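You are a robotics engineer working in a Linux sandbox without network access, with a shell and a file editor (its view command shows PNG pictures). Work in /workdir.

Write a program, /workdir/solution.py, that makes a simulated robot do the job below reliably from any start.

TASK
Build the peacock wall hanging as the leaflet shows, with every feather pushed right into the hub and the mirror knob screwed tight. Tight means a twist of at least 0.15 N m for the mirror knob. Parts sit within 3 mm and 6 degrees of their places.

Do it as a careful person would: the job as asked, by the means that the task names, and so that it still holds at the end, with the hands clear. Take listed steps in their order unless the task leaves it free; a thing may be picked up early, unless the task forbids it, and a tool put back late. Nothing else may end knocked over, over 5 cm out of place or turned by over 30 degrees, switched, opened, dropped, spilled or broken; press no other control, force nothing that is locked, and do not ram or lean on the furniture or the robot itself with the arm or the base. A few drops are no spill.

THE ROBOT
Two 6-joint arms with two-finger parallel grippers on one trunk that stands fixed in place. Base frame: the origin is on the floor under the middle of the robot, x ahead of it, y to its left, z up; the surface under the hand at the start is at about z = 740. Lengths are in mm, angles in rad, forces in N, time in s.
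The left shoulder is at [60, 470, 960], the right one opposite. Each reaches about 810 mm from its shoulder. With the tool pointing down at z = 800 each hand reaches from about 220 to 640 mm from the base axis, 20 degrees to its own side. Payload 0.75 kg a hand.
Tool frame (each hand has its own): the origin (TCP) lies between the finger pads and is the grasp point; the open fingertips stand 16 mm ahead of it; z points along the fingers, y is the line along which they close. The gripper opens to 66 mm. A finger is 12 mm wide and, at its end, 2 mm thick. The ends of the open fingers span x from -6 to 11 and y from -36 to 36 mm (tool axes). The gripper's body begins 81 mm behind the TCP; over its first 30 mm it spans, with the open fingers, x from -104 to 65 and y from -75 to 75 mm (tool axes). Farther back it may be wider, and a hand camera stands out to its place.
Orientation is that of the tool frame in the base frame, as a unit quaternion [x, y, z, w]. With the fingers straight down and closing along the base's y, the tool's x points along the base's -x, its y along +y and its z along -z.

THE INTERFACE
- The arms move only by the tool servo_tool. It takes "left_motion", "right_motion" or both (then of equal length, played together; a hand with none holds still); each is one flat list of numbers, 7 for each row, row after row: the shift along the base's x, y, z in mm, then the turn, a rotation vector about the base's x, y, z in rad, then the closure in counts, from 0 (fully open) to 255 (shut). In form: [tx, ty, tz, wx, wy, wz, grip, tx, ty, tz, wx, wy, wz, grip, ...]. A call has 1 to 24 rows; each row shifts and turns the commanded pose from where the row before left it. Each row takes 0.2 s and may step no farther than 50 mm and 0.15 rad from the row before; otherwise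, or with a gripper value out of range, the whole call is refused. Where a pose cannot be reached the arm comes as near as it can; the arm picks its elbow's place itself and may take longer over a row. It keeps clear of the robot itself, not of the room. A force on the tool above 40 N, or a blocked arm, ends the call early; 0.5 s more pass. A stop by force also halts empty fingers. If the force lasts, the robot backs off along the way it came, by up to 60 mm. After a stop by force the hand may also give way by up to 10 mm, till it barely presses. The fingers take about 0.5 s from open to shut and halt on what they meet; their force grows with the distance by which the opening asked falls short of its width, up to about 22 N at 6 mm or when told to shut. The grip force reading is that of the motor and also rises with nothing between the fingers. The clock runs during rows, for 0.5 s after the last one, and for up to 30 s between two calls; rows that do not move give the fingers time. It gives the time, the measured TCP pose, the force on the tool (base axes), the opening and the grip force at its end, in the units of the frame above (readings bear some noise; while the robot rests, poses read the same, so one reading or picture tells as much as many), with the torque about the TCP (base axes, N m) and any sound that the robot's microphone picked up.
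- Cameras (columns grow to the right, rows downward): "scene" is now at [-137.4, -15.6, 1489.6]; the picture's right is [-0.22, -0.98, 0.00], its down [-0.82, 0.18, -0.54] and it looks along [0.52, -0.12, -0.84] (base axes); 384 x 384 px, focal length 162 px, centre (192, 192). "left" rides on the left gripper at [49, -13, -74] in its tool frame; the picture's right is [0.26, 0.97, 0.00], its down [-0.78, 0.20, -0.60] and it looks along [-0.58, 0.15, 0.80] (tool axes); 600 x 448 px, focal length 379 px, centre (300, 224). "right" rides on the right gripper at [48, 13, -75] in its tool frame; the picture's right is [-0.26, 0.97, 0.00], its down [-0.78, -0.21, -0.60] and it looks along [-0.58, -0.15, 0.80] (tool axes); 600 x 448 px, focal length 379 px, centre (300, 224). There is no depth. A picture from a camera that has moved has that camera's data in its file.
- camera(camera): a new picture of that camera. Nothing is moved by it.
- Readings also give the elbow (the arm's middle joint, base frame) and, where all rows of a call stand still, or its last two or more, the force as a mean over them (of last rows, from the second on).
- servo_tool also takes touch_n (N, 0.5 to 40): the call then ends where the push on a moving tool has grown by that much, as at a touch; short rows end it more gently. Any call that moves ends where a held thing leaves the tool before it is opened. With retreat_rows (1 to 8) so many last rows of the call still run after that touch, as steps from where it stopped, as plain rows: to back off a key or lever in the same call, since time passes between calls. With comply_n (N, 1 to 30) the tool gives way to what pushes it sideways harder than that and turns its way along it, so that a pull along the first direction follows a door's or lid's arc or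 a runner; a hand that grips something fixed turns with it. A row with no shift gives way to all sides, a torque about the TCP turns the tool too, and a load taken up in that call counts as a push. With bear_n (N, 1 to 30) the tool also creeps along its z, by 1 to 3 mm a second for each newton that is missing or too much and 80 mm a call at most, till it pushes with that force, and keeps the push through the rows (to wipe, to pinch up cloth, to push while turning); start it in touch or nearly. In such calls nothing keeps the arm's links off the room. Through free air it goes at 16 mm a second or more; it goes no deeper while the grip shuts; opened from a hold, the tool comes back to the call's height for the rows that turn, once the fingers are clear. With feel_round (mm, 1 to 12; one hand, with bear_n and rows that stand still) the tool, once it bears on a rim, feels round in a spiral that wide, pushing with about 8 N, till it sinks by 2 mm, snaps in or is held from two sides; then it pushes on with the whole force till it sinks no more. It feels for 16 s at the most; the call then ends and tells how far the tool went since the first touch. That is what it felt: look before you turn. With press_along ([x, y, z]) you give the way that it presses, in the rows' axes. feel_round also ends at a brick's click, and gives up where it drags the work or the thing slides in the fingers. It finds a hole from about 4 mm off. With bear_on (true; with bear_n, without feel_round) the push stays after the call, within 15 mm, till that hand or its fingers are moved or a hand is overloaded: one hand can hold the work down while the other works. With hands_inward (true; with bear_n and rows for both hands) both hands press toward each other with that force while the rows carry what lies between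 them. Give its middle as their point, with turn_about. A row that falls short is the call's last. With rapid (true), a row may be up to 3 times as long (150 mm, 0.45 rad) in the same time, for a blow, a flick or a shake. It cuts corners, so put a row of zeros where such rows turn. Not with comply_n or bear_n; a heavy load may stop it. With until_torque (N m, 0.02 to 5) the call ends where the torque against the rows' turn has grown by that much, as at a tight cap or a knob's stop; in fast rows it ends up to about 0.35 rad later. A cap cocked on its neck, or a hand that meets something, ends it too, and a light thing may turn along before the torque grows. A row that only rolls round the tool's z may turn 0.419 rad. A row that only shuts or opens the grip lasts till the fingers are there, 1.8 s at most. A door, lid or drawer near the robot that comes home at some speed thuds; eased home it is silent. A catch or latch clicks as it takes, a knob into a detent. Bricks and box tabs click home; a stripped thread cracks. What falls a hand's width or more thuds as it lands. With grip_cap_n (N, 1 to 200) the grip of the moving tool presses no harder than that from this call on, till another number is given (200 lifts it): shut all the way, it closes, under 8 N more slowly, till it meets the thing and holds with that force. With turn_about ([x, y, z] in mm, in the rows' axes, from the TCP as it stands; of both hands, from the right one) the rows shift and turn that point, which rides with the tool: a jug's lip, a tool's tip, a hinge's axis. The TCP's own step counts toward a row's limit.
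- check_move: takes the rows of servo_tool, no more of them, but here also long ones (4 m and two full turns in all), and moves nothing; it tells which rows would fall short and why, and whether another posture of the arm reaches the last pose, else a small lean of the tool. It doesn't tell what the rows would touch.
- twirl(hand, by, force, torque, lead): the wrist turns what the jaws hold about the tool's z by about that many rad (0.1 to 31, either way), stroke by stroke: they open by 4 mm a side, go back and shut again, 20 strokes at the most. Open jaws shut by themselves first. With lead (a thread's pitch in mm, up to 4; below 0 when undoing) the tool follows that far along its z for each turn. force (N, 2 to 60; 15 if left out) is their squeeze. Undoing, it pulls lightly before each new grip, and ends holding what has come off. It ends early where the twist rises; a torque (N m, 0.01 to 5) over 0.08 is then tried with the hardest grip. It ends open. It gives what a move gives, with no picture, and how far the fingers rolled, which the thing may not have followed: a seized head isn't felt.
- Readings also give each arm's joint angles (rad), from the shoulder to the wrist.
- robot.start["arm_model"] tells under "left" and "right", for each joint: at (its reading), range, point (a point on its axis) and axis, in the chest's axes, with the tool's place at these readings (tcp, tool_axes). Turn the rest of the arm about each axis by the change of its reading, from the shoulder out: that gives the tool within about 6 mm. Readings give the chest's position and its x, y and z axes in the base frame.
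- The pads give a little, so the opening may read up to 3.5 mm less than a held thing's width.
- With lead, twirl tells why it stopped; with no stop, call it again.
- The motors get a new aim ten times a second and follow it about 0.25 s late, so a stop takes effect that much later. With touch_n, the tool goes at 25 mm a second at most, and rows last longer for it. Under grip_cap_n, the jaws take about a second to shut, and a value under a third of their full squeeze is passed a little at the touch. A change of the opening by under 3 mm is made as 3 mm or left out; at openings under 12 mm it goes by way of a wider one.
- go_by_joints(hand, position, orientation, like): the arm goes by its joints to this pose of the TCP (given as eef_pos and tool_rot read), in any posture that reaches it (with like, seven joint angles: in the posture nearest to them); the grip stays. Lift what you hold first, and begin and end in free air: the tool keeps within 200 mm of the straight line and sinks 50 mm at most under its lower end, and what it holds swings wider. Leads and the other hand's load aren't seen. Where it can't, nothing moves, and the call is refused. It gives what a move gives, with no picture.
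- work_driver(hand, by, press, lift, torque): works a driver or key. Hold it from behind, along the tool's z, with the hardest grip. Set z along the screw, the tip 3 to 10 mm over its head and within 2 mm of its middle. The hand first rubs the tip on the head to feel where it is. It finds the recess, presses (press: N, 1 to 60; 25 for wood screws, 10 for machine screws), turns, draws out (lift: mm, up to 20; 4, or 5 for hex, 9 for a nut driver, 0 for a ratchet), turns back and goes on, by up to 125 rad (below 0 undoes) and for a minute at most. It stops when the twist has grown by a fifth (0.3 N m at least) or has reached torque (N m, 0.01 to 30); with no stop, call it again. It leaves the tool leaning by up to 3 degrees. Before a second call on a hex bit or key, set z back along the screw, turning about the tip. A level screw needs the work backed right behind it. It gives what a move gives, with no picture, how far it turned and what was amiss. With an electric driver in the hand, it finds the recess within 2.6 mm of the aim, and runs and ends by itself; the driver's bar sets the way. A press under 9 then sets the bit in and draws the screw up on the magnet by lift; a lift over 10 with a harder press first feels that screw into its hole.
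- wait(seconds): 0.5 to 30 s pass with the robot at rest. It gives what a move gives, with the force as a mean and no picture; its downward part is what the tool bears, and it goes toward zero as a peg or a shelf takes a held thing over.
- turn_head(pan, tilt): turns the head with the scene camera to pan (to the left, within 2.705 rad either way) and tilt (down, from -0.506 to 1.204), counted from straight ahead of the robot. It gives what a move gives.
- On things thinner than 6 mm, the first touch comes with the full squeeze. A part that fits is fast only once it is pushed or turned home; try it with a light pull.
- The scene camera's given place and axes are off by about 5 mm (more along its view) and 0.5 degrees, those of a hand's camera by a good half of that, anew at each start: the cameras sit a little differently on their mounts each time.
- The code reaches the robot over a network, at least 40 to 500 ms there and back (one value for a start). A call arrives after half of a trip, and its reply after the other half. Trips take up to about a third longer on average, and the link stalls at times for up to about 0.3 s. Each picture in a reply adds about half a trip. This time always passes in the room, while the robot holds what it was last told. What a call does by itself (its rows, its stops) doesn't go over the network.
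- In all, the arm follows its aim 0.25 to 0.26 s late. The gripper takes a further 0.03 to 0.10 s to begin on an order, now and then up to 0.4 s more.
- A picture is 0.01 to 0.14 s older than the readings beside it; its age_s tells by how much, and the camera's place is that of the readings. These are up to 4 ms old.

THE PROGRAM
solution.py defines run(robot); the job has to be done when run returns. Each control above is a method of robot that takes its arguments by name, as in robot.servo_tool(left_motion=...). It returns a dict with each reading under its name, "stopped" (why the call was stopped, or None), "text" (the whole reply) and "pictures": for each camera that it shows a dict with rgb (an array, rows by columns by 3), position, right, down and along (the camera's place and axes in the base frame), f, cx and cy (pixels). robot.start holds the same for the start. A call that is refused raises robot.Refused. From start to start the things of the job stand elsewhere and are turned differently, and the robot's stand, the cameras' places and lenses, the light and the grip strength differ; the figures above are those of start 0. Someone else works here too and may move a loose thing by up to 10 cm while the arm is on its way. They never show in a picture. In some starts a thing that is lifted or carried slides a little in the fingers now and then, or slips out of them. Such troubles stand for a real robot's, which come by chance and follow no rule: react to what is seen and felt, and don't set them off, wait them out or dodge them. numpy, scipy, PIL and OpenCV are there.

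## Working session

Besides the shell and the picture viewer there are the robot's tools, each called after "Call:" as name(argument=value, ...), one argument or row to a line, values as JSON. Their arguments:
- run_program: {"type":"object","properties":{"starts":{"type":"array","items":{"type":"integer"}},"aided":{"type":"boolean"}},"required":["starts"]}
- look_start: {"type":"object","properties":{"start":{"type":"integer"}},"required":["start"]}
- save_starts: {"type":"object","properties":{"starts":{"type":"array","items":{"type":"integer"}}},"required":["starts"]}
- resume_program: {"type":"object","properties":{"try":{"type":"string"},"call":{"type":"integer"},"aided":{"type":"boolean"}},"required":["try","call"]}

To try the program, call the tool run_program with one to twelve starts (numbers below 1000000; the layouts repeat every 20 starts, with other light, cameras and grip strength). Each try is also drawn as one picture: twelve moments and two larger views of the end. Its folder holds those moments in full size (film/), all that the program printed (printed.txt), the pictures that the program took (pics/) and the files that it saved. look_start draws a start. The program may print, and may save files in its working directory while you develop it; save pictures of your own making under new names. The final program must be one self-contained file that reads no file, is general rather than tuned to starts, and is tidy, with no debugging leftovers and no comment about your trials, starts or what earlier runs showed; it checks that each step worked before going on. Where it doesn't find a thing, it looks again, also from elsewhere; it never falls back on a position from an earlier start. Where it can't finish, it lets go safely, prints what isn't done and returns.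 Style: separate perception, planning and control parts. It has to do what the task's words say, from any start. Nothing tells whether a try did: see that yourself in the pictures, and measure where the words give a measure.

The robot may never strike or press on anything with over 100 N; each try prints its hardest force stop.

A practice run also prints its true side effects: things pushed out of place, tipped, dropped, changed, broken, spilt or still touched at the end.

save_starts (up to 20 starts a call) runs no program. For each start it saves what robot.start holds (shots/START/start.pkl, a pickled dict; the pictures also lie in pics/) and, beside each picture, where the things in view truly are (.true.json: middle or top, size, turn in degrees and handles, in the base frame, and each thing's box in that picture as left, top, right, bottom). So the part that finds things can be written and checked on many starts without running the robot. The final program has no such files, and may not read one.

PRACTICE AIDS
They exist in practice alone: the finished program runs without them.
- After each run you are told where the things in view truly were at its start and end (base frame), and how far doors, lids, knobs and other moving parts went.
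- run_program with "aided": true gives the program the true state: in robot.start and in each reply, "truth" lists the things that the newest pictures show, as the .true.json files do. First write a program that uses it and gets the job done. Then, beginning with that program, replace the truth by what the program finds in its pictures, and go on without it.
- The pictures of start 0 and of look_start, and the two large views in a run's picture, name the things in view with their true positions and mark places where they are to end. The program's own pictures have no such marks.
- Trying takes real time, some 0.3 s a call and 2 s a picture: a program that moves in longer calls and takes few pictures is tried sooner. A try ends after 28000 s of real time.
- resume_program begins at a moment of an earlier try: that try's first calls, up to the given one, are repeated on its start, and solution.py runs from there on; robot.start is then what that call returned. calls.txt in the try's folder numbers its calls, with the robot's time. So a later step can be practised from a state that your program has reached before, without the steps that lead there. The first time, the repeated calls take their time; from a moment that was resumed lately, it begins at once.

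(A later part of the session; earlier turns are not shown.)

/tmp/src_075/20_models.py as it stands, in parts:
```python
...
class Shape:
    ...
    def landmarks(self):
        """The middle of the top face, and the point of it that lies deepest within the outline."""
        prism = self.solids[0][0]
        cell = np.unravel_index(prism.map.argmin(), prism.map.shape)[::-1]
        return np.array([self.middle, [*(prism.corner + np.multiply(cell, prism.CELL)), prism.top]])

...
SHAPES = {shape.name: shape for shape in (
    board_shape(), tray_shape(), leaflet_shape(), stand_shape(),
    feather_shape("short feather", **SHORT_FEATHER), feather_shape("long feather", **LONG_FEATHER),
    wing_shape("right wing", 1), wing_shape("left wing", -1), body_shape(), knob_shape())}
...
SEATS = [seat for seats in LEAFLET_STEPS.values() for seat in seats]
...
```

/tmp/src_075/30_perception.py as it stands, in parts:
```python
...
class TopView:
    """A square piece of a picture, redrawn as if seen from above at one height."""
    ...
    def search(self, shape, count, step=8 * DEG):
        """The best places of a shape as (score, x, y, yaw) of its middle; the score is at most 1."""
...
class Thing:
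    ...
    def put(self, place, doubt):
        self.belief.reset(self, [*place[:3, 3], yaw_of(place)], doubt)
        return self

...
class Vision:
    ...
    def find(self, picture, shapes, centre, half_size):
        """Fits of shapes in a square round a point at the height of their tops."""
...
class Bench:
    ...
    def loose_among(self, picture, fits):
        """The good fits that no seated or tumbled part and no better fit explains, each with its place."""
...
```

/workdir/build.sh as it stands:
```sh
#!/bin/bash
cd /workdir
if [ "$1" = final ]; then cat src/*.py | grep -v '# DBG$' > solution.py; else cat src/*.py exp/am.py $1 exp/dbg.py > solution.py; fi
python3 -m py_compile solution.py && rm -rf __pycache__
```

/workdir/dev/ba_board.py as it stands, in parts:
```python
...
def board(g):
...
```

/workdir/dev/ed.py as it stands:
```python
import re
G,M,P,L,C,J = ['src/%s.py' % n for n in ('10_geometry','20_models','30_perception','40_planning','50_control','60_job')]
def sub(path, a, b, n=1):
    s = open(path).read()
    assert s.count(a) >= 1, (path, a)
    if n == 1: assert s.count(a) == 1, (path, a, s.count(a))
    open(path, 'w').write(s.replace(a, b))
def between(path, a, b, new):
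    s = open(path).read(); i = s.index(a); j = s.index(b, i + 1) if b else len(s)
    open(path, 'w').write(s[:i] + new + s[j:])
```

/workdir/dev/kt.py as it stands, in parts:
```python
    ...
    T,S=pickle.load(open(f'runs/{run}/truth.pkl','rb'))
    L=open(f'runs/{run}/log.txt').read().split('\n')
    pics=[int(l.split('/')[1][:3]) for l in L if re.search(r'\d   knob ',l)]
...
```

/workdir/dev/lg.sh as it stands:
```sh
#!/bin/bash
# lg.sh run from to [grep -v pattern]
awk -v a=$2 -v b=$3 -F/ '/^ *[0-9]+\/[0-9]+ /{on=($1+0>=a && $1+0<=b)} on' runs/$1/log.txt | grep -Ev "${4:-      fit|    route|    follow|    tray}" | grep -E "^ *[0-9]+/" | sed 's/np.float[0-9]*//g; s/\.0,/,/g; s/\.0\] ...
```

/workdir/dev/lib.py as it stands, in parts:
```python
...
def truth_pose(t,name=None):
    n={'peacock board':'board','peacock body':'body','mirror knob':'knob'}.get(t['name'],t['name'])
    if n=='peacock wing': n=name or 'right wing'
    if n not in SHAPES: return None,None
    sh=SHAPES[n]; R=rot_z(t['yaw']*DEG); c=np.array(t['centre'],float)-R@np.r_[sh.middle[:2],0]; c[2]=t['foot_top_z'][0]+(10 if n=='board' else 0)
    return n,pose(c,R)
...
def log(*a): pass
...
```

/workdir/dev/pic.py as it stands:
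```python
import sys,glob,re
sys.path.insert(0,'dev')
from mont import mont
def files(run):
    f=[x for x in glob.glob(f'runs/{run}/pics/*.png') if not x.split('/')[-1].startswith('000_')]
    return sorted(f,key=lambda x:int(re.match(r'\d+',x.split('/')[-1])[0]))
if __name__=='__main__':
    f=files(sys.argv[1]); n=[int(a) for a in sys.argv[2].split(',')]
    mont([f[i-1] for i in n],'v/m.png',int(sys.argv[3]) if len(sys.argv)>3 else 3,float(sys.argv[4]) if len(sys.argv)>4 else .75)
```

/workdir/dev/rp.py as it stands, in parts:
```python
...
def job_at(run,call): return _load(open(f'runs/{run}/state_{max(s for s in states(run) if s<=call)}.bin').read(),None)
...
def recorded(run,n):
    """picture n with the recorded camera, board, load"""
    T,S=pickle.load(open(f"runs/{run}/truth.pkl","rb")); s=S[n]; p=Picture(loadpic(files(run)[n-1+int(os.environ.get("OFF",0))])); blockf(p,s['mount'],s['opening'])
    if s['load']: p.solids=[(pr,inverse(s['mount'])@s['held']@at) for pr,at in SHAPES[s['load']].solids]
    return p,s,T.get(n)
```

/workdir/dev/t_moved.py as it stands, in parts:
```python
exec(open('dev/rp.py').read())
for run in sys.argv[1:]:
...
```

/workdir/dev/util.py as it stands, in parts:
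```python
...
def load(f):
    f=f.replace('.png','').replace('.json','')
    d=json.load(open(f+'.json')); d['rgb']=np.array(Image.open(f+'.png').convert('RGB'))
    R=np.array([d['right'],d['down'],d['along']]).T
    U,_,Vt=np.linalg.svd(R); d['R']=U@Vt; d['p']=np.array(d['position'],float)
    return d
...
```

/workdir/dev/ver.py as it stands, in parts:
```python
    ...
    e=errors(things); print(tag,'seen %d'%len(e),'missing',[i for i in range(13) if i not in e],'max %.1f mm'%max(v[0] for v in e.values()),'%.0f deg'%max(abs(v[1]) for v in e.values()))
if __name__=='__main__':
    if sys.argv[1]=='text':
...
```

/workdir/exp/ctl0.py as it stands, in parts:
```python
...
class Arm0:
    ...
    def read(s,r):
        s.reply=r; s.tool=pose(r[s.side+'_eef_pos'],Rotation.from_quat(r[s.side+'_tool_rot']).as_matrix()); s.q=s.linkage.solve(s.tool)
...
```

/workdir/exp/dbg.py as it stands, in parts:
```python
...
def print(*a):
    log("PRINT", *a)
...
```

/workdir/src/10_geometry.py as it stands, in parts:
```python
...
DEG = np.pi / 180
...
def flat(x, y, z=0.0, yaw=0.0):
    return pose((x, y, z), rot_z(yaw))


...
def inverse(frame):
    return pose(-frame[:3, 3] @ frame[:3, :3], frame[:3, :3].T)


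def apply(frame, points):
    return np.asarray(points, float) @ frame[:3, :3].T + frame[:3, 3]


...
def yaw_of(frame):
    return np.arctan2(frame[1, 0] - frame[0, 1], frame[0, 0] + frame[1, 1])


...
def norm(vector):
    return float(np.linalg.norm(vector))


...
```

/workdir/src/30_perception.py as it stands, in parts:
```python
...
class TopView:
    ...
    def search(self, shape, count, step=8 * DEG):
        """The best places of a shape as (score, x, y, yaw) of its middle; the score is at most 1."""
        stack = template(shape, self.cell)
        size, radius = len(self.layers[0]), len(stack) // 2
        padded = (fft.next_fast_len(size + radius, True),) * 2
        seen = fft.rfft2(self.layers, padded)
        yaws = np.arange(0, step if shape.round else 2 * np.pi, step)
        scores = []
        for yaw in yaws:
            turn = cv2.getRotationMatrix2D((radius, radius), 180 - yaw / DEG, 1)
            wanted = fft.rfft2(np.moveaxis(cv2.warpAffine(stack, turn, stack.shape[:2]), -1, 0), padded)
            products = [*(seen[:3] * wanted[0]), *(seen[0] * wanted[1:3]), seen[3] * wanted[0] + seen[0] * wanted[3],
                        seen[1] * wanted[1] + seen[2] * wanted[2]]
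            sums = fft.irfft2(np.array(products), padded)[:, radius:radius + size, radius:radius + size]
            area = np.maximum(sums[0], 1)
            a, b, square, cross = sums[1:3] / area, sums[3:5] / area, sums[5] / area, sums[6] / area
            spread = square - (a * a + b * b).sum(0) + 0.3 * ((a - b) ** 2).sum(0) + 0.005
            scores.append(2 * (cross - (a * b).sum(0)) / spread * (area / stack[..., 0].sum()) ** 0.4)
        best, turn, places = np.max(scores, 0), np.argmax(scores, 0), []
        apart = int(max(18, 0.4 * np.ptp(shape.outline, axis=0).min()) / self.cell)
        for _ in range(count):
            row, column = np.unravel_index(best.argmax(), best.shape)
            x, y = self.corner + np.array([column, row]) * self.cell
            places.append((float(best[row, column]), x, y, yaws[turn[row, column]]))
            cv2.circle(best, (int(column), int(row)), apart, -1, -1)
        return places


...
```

```bash
cd /workdir && sed -n 166,172p src/20_models.py; python3 - <<'E'
import re,glob,pickle,numpy as np
from collections import Counter
rows=[]
for f in sorted(glob.glob('runs/0[5-7]*/log.txt')):
    try: T,S=pickle.load(open(f.replace('log.txt','truth.pkl'),'rb'))
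    except Exception: continue
    for l in open(f,errors='ignore'):
        m=re.search(r'(\d+)/(\d+) +traces (.*?) (\d+) \[\[ *(\S+) +(\S+)',l)
        if m and int(m[4])>60:
            n=int(m[2]); name=m[3]; p=np.array([float(m[5]),float(m[6])])
            key=name if 'feather' in name else name.split()[-1]
            known=[apply for apply in S.get(n,{}).get('loose',[]) if apply[0]==name]
            true=[np.array(t['centre'][:2]) for t in T.get(n,[]) if key in t['name'] and 'tray' not in t['name']]
            d=min([np.linalg.norm(t-p) for t in true],default=-1)
            rows.append((f.split('/')[1],n,name,int(m[4]),p.tolist(),round(d)))
for r in rows: print(*r)
E
```

```text
    @cached_property
    def landmarks(self):
        """The middle of the top face, and the point of it that lies deepest within the outline."""
        prism = self.solids[0][0]
        cell = np.unravel_index(prism.map.argmin(), prism.map.shape)[::-1]
        return np.array([self.middle, [*(prism.corner + np.multiply(cell, prism.CELL)), prism.top]])
052_start3332 15 knob 359 [389.0, -121.0] 85
052_start3332 19 knob 311 [420.0, -91.0] 66
052_start3332 23 knob 303 [392.0, -120.0] 84
052_start3332 27 knob 217 [402.0, -93.0] -1
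052_start3332 36 knob 133 [281.0, -353.0] 333
052_start3332 51 knob 259 [419.0, -115.0] 87
052_start3332 56 knob 174 [308.0, -72.0] -1
052_start3332 60 knob 103 [474.0, -99.0] -1
052_start3332 64 knob 115 [290.0, 199.0] 253
052_start3332 71 knob 100 [278.0, -452.0] -1
052_start3332 136 knob 341 [338.0, -94.0] 84
052_start3332 140 knob 274 [438.0, -64.0] 62
052_start3332 144 knob 246 [383.0, -111.0] 84
052_start3332 148 knob 106 [378.0, -111.0] -1
052_start3332 157 knob 167 [287.0, -392.0] 379
052_start3332 172 knob 227 [329.0, -52.0] 64
052_start3332 176 knob 364 [453.0, -22.0] 65
052_start3332 180 knob 331 [335.0, -75.0] 72
052_start3332 184 knob 328 [381.0, -99.0] 72
052_start3332 194 knob 352 [278.0, 450.0] 490
052_start3332 211 knob 345 [395.0, -109.0] 82
052_start3332 215 knob 272 [444.0, -67.0] 69
052_start3332 219 knob 288 [389.0, -93.0] 66
052_start3332 223 knob 129 [384.0, -96.0] -1
052_start3332 232 knob 161 [287.0, -362.0] 350
055_start4406 194 long feather 289 [462.0, 113.0] 61
055_start4406 204 long feather 259 [401.0, 59.0] 26
055_start4406 266 long feather 268 [341.0, 291.0] 244
055_start4406 328 long feather 144 [384.0, 393.0] 333
055_start4406 390 long feather 260 [332.0, 288.0] 244
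055_start4406 452 long feather 264 [341.0, 291.0] 244
055_start4406 514 long feather 254 [347.0, 294.0] 244
055_start4406 576 long feather 144 [441.0, 333.0] 270
055_start4406 586 left wing 260 [302.0, 5.0] 229
062_start5506 324 short feather 91 [404.0, 32.0] 17
062_start5506 372 knob 448 [399.0, 238.0] 7
062_start5506 376 knob 135 [362.0, 119.0] 118
062_start5506 380 knob 301 [350.0, 139.0] 104
066_start8807 35 long feather 84 [432.0, 339.0] 5
066_start8807 38 long feather 129 [287.0, 292.0] 96
072_start8818 6 long feather 274 [359.0, -58.0] 7
072_start8818 10 long feather 116 [386.0, -114.0] 33
072_start8818 14 long feather 300 [405.0, -106.0] 17
072_start8818 21 long feather 98 [609.0, -237.0] 250
072_start8818 32 long feather 64 [628.0, -240.0] 268
072_start8818 33 long feather 94 [615.0, -275.0] 279
072_start8818 39 long feather 216 [278.0, 492.0] 457
072_start8818 51 long feather 233 [383.0, -52.0] 24
072_start8818 58 long feather 86 [290.0, -225.0] 176
072_start8818 59 long feather 129 [402.0, -106.0] 18
072_start8818 66 long feather 150 [399.0, -114.0] 26
072_start8818 73 long feather 152 [269.0, 316.0] 285
072_start8818 79 long feather 155 [290.0, -365.0] 300
072_start8818 84 long feather 87 [579.0, -278.0] 256
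072_start8818 88 long feather 65 [483.0, 312.0] 310
073_start9916 191 body 106 [368.0, -34.0] 434
077_start13007 35 long feather 81 [573.0, 414.0] 95
077_start13007 36 long feather 83 [360.0, 283.0] 59
077_start13007 37 long feather 94 [248.0, 354.0] 123
077_start13007 88 long feather 89 [402.0, 321.0] 30
077_start13007 89 long feather 345 [709.0, 270.0] 36
```

```bash
cd /workdir && python3 - <<'E'
exec(open('dev/ed.py').read())
sub(P,'''        """The best places of a shape as (score, x, y, yaw) of its middle; the score is at most 1."""
''','''        """The best places of a shape as (score, x, y, yaw) of its middle; the score is at most 1.

        A clear feather also scores well turned about its eye, so good places with other eyes come on top of count.
        """
''',1)
sub(P,'''        best, turn, places = np.max(scores, 0), np.argmax(scores, 0), []
''','''        best, turn, places, eyes = np.max(scores, 0), np.argmax(scores, 0), [], []
''',1)
sub(P,'''        for _ in range(count):
            row, column = np.unravel_index(best.argmax(), best.shape)
            x, y = self.corner + np.array([column, row]) * self.cell
            places.append((float(best[row, column]), x, y, yaws[turn[row, column]]))
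''','''        for rank in range(count + 40 * ("feather" in shape.name)):
            row, column = np.unravel_index(best.argmax(), best.shape)
            score, yaw = float(best[row, column]), yaws[turn[row, column]]
            x, y = self.corner + np.array([column, row]) * self.cell
            eye = apply(flat(x, y, 0, yaw), shape.landmarks[1] - shape.middle)
            if rank < count or score > 0.45 and all(norm(eye - other) > 15 for other in eyes):
                places.append((score, x, y, yaw))
                eyes.append(eye)
''',1)
E
cat dev/lib.py | head -30; cat > dev/t_cand.py <<'E'
"""extra candidates: which parts do they add in recorded pictures, and are those true"""
exec(open('dev/rp.py').read())
import time
from multiprocessing import Pool
def one(a):
    run,n=a
    try: p,s,T=recorded(run,n)
    except Exception as e: return None
    if s['load'] or not T: return None
    job=job_at(run,10**6); v=job.vision; v.camera=lambda picture,values=None: s['camera']
    b=job.bench; b.loose=[]; b.filled=type(b.filled)(SEATS[i] for i in s['filled']) if not isinstance(b.filled,dict) else b.filled
    B=s['board']; b.board.put(flat(*B[:3,3],yaw_of(B)),(1,1,1,0.01))
    cam=s['camera']; ray=cam[:3,2]; hit=cam[:3,3]+ray*(755-cam[2,3])/ray[2]
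    shapes=[SHAPES['long feather'],SHAPES['short feather']]
    out=[]
    for extra in (0,1):
        full=TopView.search
        if not extra: TopView.search=lambda self,shape,count,step=8*DEG: full(self,shape,count,step)[:count]
        t=time.process_time(); fits=v.find(p,shapes,(*hit[:2],755),190); t=time.process_time()-t
        TopView.search=full
        out.append(([(f.shape.name,apply(pl,f.shape.middle)) for f,pl in b.loose_among(p,fits)],len(fits),t))
    new=[(nm,m.round().tolist(),round(min([norm((np.array(t['centre'])-m)[:2]) for t in T if t['name']==nm],default=-1))) for nm,m in out[1][0] if not any(n2==nm and norm(m-m2)<5 for n2,m2 in out[0][0])]
    lost=[(nm,m.round().tolist(),round(min([norm((np.array(t['centre'])-m)[:2]) for t in T if t['name']==nm],default=-1))) for nm,m in out[0][0] if not any(n2==nm and norm(m-m2)<5 for n2,m2 in out[1][0])]
    return run,n,out[0][1],out[1][1],out[0][2],out[1][2],new,lost
if __name__=='__main__':
    jobs=[]
    for run in sys.argv[2:]:
        ns=[int(m[1]) for l in open(f'runs/{run}/log.txt',errors='ignore') for m in [re.search(r'/(\d+) +observe',l)] if m]
        jobs+=[(run,n) for n in ns[:int(sys.argv[1])]]
    R=[r for r in Pool(os.cpu_count()).map(one,jobs) if r]
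    print(len(R),'fits',np.mean([r[2:6] for r in R],0).round(2))
    for r in R:
        if r[6] or r[7]: print(r[0],r[1],'new',r[6],'lost',r[7])
E
nproc; time python3 dev/t_cand.py 24 077_start13007
```

```text
import pickle,sys,json,glob,time
from PIL import Image
for _f in sorted(glob.glob('src/*.py')): exec(compile(open(_f).read(),_f,'exec'))
np.set_printoptions(precision=2, suppress=True, linewidth=190)
def loadpic(f):
    f=f.replace('.png','').replace('.json','')
    d=json.load(open(f+'.json')); d['rgb']=np.array(Image.open(f+'.png').convert('RGB')); return d
def save(im,f='v/m.png'): Image.fromarray(np.ascontiguousarray(np.clip(im,0,255).astype(np.uint8))).save(f)
def start_of(s): return pickle.load(open(f'shots/{s}/start.pkl','rb'))
def draw(pic,items,s=1,mask=True):
    im=pic.rgb.copy()
    if mask:
        e=cv2.morphologyEx(pic.blocked,cv2.MORPH_GRADIENT,np.ones((2,2)))>0; im[e]=(0,255,255)
    im=cv2.resize(im,None,fx=s,fy=s,interpolation=cv2.INTER_CUBIC).clip(0,255).astype(np.uint8)
    for shape,frame in items:
        e=visible_edges(pic,shape,frame)
        for uv in pic.project(apply(frame,e['point'])): cv2.circle(im,tuple((uv*s*16-8).astype(int)),int(10+4*s),(255,0,255),-1,cv2.LINE_AA,4)
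    return im
def tile(ims,c):
    ims=list(ims); h=max(i.shape[0] for i in ims); w=max(i.shape[1] for i in ims)
    ims=[np.pad(i,((0,h-i.shape[0]),(0,w-i.shape[1]),(0,0))) for i in ims]
    while len(ims)%c: ims.append(np.zeros_like(ims[0]))
    return np.vstack([np.hstack(ims[i:i+c]) for i in range(0,len(ims),c)])
def truth_pose(t,name=None):
    n={'peacock board':'board','peacock body':'body','mirror knob':'knob'}.get(t['name'],t['name'])
    if n=='peacock wing': n=name or 'right wing'
    if n not in SHAPES: return None,None
    sh=SHAPES[n]; R=rot_z(t['yaw']*DEG); c=np.array(t['centre'],float)-R@np.r_[sh.middle[:2],0]; c[2]=t['foot_top_z'][0]+(10 if n=='board' else 0)
    return n,pose(c,R)
def mounts(S,h):
2multiprocessing.pool.RemoteTraceback: 
"""
Traceback (most recent call last):
  File "/workdir/dev/t_cand.py", line 19, in one
    t=time.process_time(); fits=v.find(p,shapes,(*hit[:2],755),190); t=time.process_time()-t
                                ~~~~~~^^^^^^^^^^^^^^^^^^^^^^^^^^^^^
  File "src/30_perception.py", line 511, in find
    fits.append(self.fit_lying(picture, shape, place, 9 if large else 5))
                ~~~~~~~~~~~~~~^^^^^^^^^^^^^^^^^^^^^^^^^^^^^^^^^^^^^^^^^^
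  File "src/30_perception.py", line 496, in fit_lying
    slots, slopes = self.belief.slots[picture.arm], picture.arm.linkage.jacobian(picture.joints)[3:5]
                                      ^^^^^^^^^^^
AttributeError: 'Picture' object has no attribute 'arm'
"""

The above exception was the direct cause of the following exception:

Traceback (most recent call last):
  File "/workdir/dev/t_cand.py", line 30, in <module>
    R=[r for r in Pool(os.cpu_count()).map(one,jobs) if r]
                  ~~~~~~~~~~~~~~~~~~~~~~~~^^^^^^^^^^
AttributeError: 'Picture' object has no attribute 'arm'

real	0m1.354s
user	0m1.896s
sys	0m0.162s
```

```bash
cd /workdir && python3 - <<'E'
s=open('dev/t_cand.py').read()
s=s.replace("    b=job.bench; b.loose=[]","    p.arm=[a for a in job.hands if a.side==s['side']][0]; p.joints=s['joints']\n    b=job.bench; b.loose=[]")
open('dev/t_cand.py','w').write(s)
E
export OMP_NUM_THREADS=1 OPENBLAS_NUM_THREADS=1; time python3 dev/t_cand.py 24 077_start13007; time timeout 420 python3 dev/t_cand.py 30 $(ls runs | grep -E "^073|^077_start1[23]0[15]") 2>&1 | tail -40
```

```text
24 fits [8.75 8.92 0.33 0.33]
077_start13007 13 new [('long feather', [721.0, 299.0, 753.0], 6)] lost []
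077_start13007 14 new [('long feather', [719.0, 302.0, 754.0], 3)] lost []
077_start13007 15 new [('long feather', [717.0, 300.0, 755.0], 6)] lost []
077_start13007 19 new [('long feather', [721.0, 299.0, 751.0], 6)] lost []
369 fits [11.34 11.57  0.39  0.39]
073_start9900 15 new [('long feather', [378.0, 245.0, 755.0], 10)] lost []
073_start9900 58 new [('long feather', [431.0, 245.0, 755.0], 5)] lost []
073_start9900 74 new [('long feather', [374.0, 245.0, 756.0], 6)] lost []
073_start9902 76 new [('long feather', [440.0, 419.0, 755.0], 7)] lost []
073_start9904 54 new [('long feather', [502.0, 302.0, 755.0], 2)] lost []
073_start9906 14 new [('long feather', [706.0, 426.0, 755.0], 5)] lost []
073_start9907 15 new [('long feather', [547.0, 319.0, 756.0], 6)] lost []
073_start9907 63 new [('long feather', [372.0, 339.0, 756.0], 3)] lost []
073_start9909 12 new [('long feather', [388.0, 392.0, 755.0], 4)] lost []
073_start9909 13 new [('long feather', [627.0, 366.0, 754.0], 7)] lost []
073_start9909 52 new [('long feather', [388.0, 392.0, 755.0], 4)] lost []
073_start9909 117 new [('long feather', [283.0, 7.0, 762.0], 4)] lost []
073_start9913 118 new [('long feather', [444.0, -41.0, 760.0], 9)] lost []
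073_start9913 123 new [('long feather', [443.0, -42.0, 759.0], 9)] lost []
073_start9915 13 new [('long feather', [681.0, 413.0, 752.0], 7)] lost []
073_start9915 15 new [('long feather', [679.0, 414.0, 754.0], 10)] lost []
073_start9915 70 new [('long feather', [517.0, 399.0, 754.0], 4)] lost []
073_start9916 56 new [('long feather', [494.0, 392.0, 754.0], 5)] lost []
073_start9916 65 new [('long feather', [391.0, 330.0, 755.0], 4)] lost []
073_start9918 13 new [('long feather', [701.0, 412.0, 752.0], 3)] lost []
073_start9918 64 new [('long feather', [491.0, 341.0, 755.0], 4)] lost []
073_start9919 15 new [('long feather', [483.0, 322.0, 755.0], 4)] lost []
077_start12010 13 new [('long feather', [670.0, 306.0, 752.0], 5)] lost []
077_start12010 18 new [('long feather', [671.0, 305.0, 753.0], 5)] lost []
077_start12010 74 new [('long feather', [418.0, 320.0, 755.0], 4)] lost []
077_start13056 78 new [('long feather', [553.0, 392.0, 755.0], 5)] lost []
077_start13056 94 new [('long feather', [494.0, 392.0, 757.0], 5)] lost []
077_start13056 177 new [('long feather', [438.0, 0.0, 760.0], 6)] lost []
real	0m9.223s
user	0m16.909s
sys	0m0.439s

real	2m36.226s
user	4m54.764s
sys	0m5.902s
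```

```bash
cd /workdir && python3 - <<'E'
exec(open('dev/rp.py').read())
for run,n,m in (('073_start9909',117,(283,7)),('073_start9913',118,(444,-41)),('073_start9913',123,(443,-42)),('077_start13056',177,(438,0))):
    p,s,T=recorded(run,n)
    d=[(round(norm(apply(s['board']@seat.place,seat.shape.middle)[:2]-m)),i) for i,seat in enumerate(SEATS[:9])]
    print(run,n,'filled',sorted(s['filled']),'nearest seat',min(d),'loose',[(a,apply(b,SHAPES[a].middle)[:2].round().tolist()) for a,b in s['loose'] if 'long' in a])
E
grep -n "self.filled" src/30_perception.py | head -5
```

```text
073_start9909 117 filled [1, 2, 3, 6, 7, 8] nearest seat (3, 5) loose [('long feather', [592.0, 350.0]), ('long feather', [262.0, 64.0]), ('long feather', [282.0, 8.0])]
073_start9913 118 filled [0, 1, 4, 5, 8] nearest seat (4, 7) loose [('long feather', [394.0, -78.0]), ('long feather', [443.0, -43.0])]
073_start9913 123 filled [0, 1, 2, 4, 5, 8] nearest seat (3, 7) loose [('long feather', [394.0, -78.0]), ('long feather', [444.0, -42.0])]
077_start13056 177 filled [0, 1, 2, 4, 5, 6, 9, 10, 11, 12] nearest seat (4, 7) loose [('long feather', [438.0, 0.0]), ('long feather', [482.0, 40.0])]
563:        self.vision, self.loose, self.filled, self.last_seen = vision, [], (), {}
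618:        self.filled = tuple(other for other in SEATS if (filled if other is seat else other in self.filled))
619:        self.board.shape = board_with(self.filled)
629:        return [seat for seat in SEATS if seat.shape is part.shape and seat not in self.filled
656:        wanted = list({seat.shape: None for seat in SEATS if seat not in self.filled})
```

```bash
cd /workdir && grep -a -n "does not go in" runs/073_*/log.txt runs/066_*/log.txt | cut -c1-120; n=$(grep -a "does not go in" runs/073_start9912/log.txt | head -1 | cut -d/ -f1); dev/lg.sh 073_start9912 $((n-85)) $n "route|check|review|follow|carry|fit |tray|feel" 150 | tail -32
```

```text
runs/073_start9912/log.txt:1232: 577/170 PRINT Setback: the left wing does not go in
runs/073_start9916/log.txt:746: 435/132 PRINT Setback: the left wing does not go in
runs/073_start9916/log.txt:1038: 637/182 PRINT Setback: the body does not go in
runs/066_start8810/log.txt:742: 415/123 PRINT Setback: the left wing does not go in
 513/158 in hand 72 99 [-0.1 0.1 -1.3 | -0.1 -2.6 -0.2] 39.0
 513/158 sight [-1.1 -1.3 11.8 | 1.7 -0.8 0.7] board moved [-0.2 -0.2 -0.0 | 0.0 0.0 0.1]
 513/158 RETRY enter left wing
 515/159 in hand 74 99 [0.1 0.1 -0.3 | -0.0 -0.6 -0.1] 39.0
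 515/159 sight [1.0 -0.1 14.3 | 0.5 -0.6 0.3] board moved [0.5 0.0 0.0 | 0.0 0.0 0]
 517/160 in hand 78 98 [0.1 -0.1 -1.1 | 0.2 -2.0 0.1] 39.0
 517/160 sight [-0.9 -2.6 11.7 | 0.7 -1.0 0.3] board moved [0.2 0.0 0.0 | 0.0 0.0 -0.1]
 529/161 in hand 80 98 [0.4 0.2 -1.3 | 0.1 -2.4 -0.3] 39.0
 529/161 sight [0.6 -1.1 12.0 | 1.5 -1.0 0.9] board moved [-0.3 -0.2 0.0 | 0.0 0.0 0.2]
 529/161 RETRY enter left wing
 531/162 in hand 81 98 [0.2 0.1 -0.4 | 0.0 -0.7 -0.2] 39.0
 531/162 sight [1.6 -0.0 13.2 | 0.9 -0.6 0.5] board moved [0.4 -0.2 -0.0 | 0.0 0.0 -0.2]
 533/163 in hand 80 100 [0.1 -0.2 -0.8 | 0.4 -1.8 0.3] 39.0
 533/163 sight [0.5 -1.6 11.7 | 0.4 -0.8 0.2] board moved [0.4 0.3 0.0 | 0.0 0.0 -0]
 545/164 in hand 82 100 [0.2 -0.0 -0.7 | 0.4 -1.3 0.1] 39.0
 545/164 sight [1.2 -0.6 10.8 | 0.1 -0.5 0] board moved [2.1 1.4 0.0 | 0.0 0.0 0.5]
 545/164 RETRY enter left wing
 547/165 in hand 81 100 [0.4 0.2 -0.7 | -0.3 -1.1 -0.4] 39.0
 547/165 sight [2.4 1.2 13.1 | 1.6 -0.5 0.3] board moved [-0.3 -0.3 -0.0 | 0.0 0.0 0]
 549/166 in hand 80 100 [0.2 0.0 -0.7 | 0.2 -1.3 -0] 39.0
 549/166 sight [1.2 -0.2 11.0 | 0.5 -0.4 0.3] board moved [0.6 -0.1 0.0 | 0.0 0.0 -0.1]
 561/167 in hand 76 94 [0.3 0.1 -1.0 | -0.2 -1.9 -0.2] 39.0
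 561/167 sight [1.2 -0.3 10.8 | 1.2 -0.8 0.2] board moved [2.8 3.3 -0.0 | 0.0 0.0 0.6]
 561/167 RETRY enter left wing
 563/168 in hand 77 93 [0.0 -0.1 0.0 | 0.2 0.1 0.2] 39.0
 563/168 sight [1.6 -0.1 12.1 | 0.1 -0.5 -0.2] board moved [0.0 0.1 -0.0 | 0.0 0.0 0]
 565/169 in hand 79 93 [0.3 0.0 -0.6 | 0.1 -1.3 0] 39.0
 565/169 sight [1.1 -0.5 10.5 | 0.4 -0.7 0.1] board moved [0.8 -0.4 -0.0 | 0.0 0.0 -0]
 577/170 in hand 78 93 [0.3 -0.1 -0.8 | 0.2 -1.6 0.1] 39.0
 577/170 sight [1.1 -0.6 10.4 | 0.9 -0.8 -0.7] board moved [2.9 1.4 -0.0 | 0.0 0.0 1.4]
 577/170 RETRY enter left wing
 577/170 PRINT Setback: the left wing does not go in
```

```bash
cd /workdir && python3 - <<'E'
exec(open('dev/rp.py').read())
for run,ns in (('073_start9912',range(155,171)),('073_start9916',range(117,133)),('066_start8810',range(108,124))):
    T,S=pickle.load(open(f'runs/{run}/truth.pkl','rb')); L=open(f'runs/{run}/log.txt',errors='ignore').read().split('\n')
    seat=[s for s in SEATS if s.shape.name=='left wing'][0]; D=[]
    for n in ns:
        b=[t for t in T[n] if t['name']=='peacock board']; w=[t for t in T[n] if t['name']=='peacock wing' and t['foot_top_z'][0]>770]
        m=[l for l in L if '/%03d '%n in l[:10] and ' sight ' in l]
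        if b and w and m:
            B=truth_pose(b[0])[1]; W=truth_pose(w[0],'left wing')[1]; rel=inverse(B@seat.place)@W
            e=np.array(re.search(r'sight \[(\S+) (\S+) (\S+) \| (\S+) (\S+) (\S+)\]',m[0]).groups(),float)
            D.append(np.r_[rel[:3,3],yaw_of(rel)/DEG,w[0]['tilt'],e[:3],e[5]])
    D=np.array(D); print(run,seat.gates,len(D)); print(' true mean',D[:,:5].mean(0),' est mean',D[:,5:].mean(0)); print(' tilts',D[:,4],'z',D[:,2])
E
grep -n "def has_taken" -B22 -A8 src/20_models.py | grep -v '^\d*-$' | head -50
```

```text
073_start9912 [np.float64(9.000000000000002)] 16
 true mean [ 0.9  -0.39 10.71  0.38  2.44]  est mean [ 0.85 -0.56 13.84  0.25]
 tilts [1. 3. 3. 3. 3. 3. 3. 3. 3. 2. 2. 2. 2. 2. 2. 2.] z [41.4 11.4  7.4  8.4 10.4  7.4  8.4  9.4  8.4  8.4 10.4  8.4  7.4  9.4  7.4  7.4]
073_start9916 [np.float64(9.000000000000002)] 16
 true mean [ 1.71 -0.22 10.59 -0.31  2.56]  est mean [ 1.38 -0.35 13.6  -0.56]
 tilts [2. 2. 3. 3. 3. 3. 3. 2. 3. 3. 2. 2. 3. 2. 2. 3.] z [40.4 12.4  8.4  7.4 10.4  7.4  7.4 11.4  8.4  7.4 10.4  7.4  6.4 10.4  7.4  6.4]
066_start8810 [np.float64(9.000000000000002)] 16
 true mean [ 1.85  0.15 10.9   0.13  2.5 ]  est mean [ 1.31  0.11 13.93 -0.18]
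 tilts [2. 2. 2. 2. 2. 2. 3. 3. 3. 4. 2. 3. 3. 2. 2. 3.] z [39.4 12.4  8.4  8.4 12.4  8.4  7.4 11.4  7.4  7.4 10.4  8.4  7.4 10.4  7.4  7.4]
378-    def miss(self, place):
379-        """How far a part is from home: back along the way in, beside it, and turned."""
380-        change = inverse(self.place) @ place
381-        point = np.zeros(3) if self.slides else self.shape.middle
382-        shift = apply(change, point) - point
383-        back = shift @ self.entry
384-        return back, norm(shift - back * self.entry), 0.0 if self.shape.round else norm(rotvec(change))
385-
386-    def error(self, place):
387-        """How far a part is from its place in mm, a turn of 2 degrees counting as 1 mm."""
388-        back, _, turn = self.miss(place)
389-        middle = apply(place, self.shape.middle) - apply(self.place, self.shape.middle)
390-        way = self.place[:3, :3] @ self.entry
391-        return max(np.hypot(max(back + 0.5 * self.slides, 0), norm(middle - (middle @ way) * way)), turn / DEG / 2)
392-
393-    def aside(self, place, gate):
394-        """The level miss, in the board's axes, of the stem's tip or of the holes."""
395-        point = np.r_[self.pins[gate], 0] if self.pins else np.zeros(3)
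396-        shift = (apply(place, point) - apply(self.place, point)) * (1, 1, 0)
397-        way = self.place[:3, :3] @ self.entry
398-        return shift - (shift @ way) * way
399-
400:    def has_taken(self, place, gate=0):
401-        """Whether a part is past a gate."""
402-        back, beside, turn = self.miss(place)
403-        return -4 < back < self.gates[gate] - (1 if self.shape.round else 2) and beside < 4 and turn < 0.25
404-
405-
406-def feather_seats(name, slots):
407-    return [Seat(name, flat(0, 0, 0, slot_angle(slot)) @ flat(SLOT_END, 0)) for slot in slots]
408-grep: warning: stray \ before d
```

```bash
cd /workdir && python3 - <<'E'
exec(open('dev/rp.py').read())
R={9:[],10:[],11:[]}; E={9:[],10:[],11:[]}; A={9:[],10:[],11:[]}
for f in sorted(glob.glob('runs/0[5-7]*/log.txt')):
    run=f.split('/')[1]
    try: T,S=pickle.load(open(f'runs/{run}/truth.pkl','rb'))
    except Exception: continue
    if len(T)<100: continue
    L=open(f,errors='ignore').read().split('\n')
    for n in sorted(T)[-12::4]:
        b=[t for t in T[n] if t['name']=='peacock board']
        if not b: continue
        B=truth_pose(b[0])[1]
        for i in R:
            seat=SEATS[i]
            for t in T[n]:
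                if t['name']==('peacock body' if i==11 else 'peacock wing'):
                    W=truth_pose(t,seat.shape.name)[1]; d=inverse(seat.place)[:3,:3]@(apply(inverse(B)@W,seat.shape.middle)-apply(seat.place,seat.shape.middle))
                    if norm(d[:2])<4: R[i].append(d)
    seat=None;k=0
    for l in L:
        if 'MOVE' in l:
            m=re.search(r'seat (\d+)',l); seat=m and int(m[1]); k=0; feel=0
        if seat in E:
            m=re.search(r'sight \[(\S+) (\S+) (\S+) \| (\S+) (\S+) (\S+)\]',l)
            if m:
                v=np.array(m.groups(),float)
                if v[2]<1.5: E[seat].append(v)
                elif v[2]<20 and k==0 and seat!=11: A[seat].append([v,0]); k=1
            if ' feel ' in l and A[seat] and k==1: A[seat][-1][1]+=1
for i in R:
    print(SEATS[i].shape.name,'true middle offset',np.mean(R[i],0),len(R[i]),'| seated estimate',np.mean(E[i],0),np.std(E[i],0)[:2])
    if A[i]:
        f=np.array([a[1] for a in A[i]]); print('   feels',np.bincount(np.minimum(f,12)),'ready mean',np.mean([a[0] for a in A[i]],0))
print([ (s.shape.name,s.pins) for s in SEATS[9:12]])
E
grep -n "WING\|HOLE\|PIN" src/20_models.py | head -20
```

```text
right wing true middle offset [-0.38  0.12  0.4 ] 153 | seated estimate [ 0.01 -0.08  0.41  0.26 -0.02 -0.02] [0.34 0.49]
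   feels [36  4  3  5  0  1  0  0  1  2  0  0  2] ready mean [-0.16 -0.27 14.18  0.04 -0.02  0.01]
left wing true middle offset [0.36 0.15 0.4 ] 153 | seated estimate [ 0.08 -0.29  0.3  -0.06  0.01 -0.07] [0.39 0.69]
   feels [28  8  2  6  2  2  1  2  3  1  0  1  8] ready mean [ 0.38 -0.18 13.99  0.1  -0.18  0.12]
body true middle offset [0.03 0.14 0.29] 153 | seated estimate [-0.01 -0.03  0.12 -0.59  0.08  0.07] [0.27 0.34]
[('right wing', [array([ 24., -16.])]), ('left wing', [array([-24., -16.])]), ('body', [array([  0., -12.]), array([ 0., 22.])])]
35:WING_PEGS = np.array([[22.0, -6.0], [26.0, -26.0]])
50:WING_OUTLINE = [
55:WING_STROKES = [
231:    shape.add_slab((WING_OUTLINE * mirror)[::side], "straw")
232:    for stroke in WING_STROKES:
235:    for peg in WING_PEGS:
288:    for centre, top in pins + [(peg * [side, 1], PEG_TOP) for peg in WING_PEGS for side in (1, -1)]:
413:    "the wings": [Seat(name, flat(0, 0, HUB_HEIGHT), [WING_PEGS.mean(0) * (side, 1)], [PEG_TOP])
```

```bash
cd /workdir && ./build.sh final && cp solution.py /tmp/final_078.py && rm -rf /tmp/src_078 && cp -r src /tmp/src_078 && awk 'length>120' solution.py | wc -l; grep -c -E "DBG|[^.]log\(|desc\(|truth" solution.py; diff /tmp/final_075.py solution.py
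```

```text
0
0
800c800,803
<         """The best places of a shape as (score, x, y, yaw) of its middle; the score is at most 1."""
---
>         """The best places of a shape as (score, x, y, yaw) of its middle; the score is at most 1.
> 
>         A clear feather also scores well turned about its eye, so good places with other eyes come on top of count.
>         """
817c820
<         best, turn, places = np.max(scores, 0), np.argmax(scores, 0), []
---
>         best, turn, places, eyes = np.max(scores, 0), np.argmax(scores, 0), [], []
819c822
<         for _ in range(count):
---
>         for rank in range(count + 40 * ("feather" in shape.name)):
820a824
>             score, yaw = float(best[row, column]), yaws[turn[row, column]]
822c826,829
<             places.append((float(best[row, column]), x, y, yaws[turn[row, column]]))
---
>             eye = apply(flat(x, y, 0, yaw), shape.landmarks[1] - shape.middle)
>             if rank < count or score > 0.45 and all(norm(eye - other) > 15 for other in eyes):
>                 places.append((score, x, y, yaw))
>                 eyes.append(eye)
```

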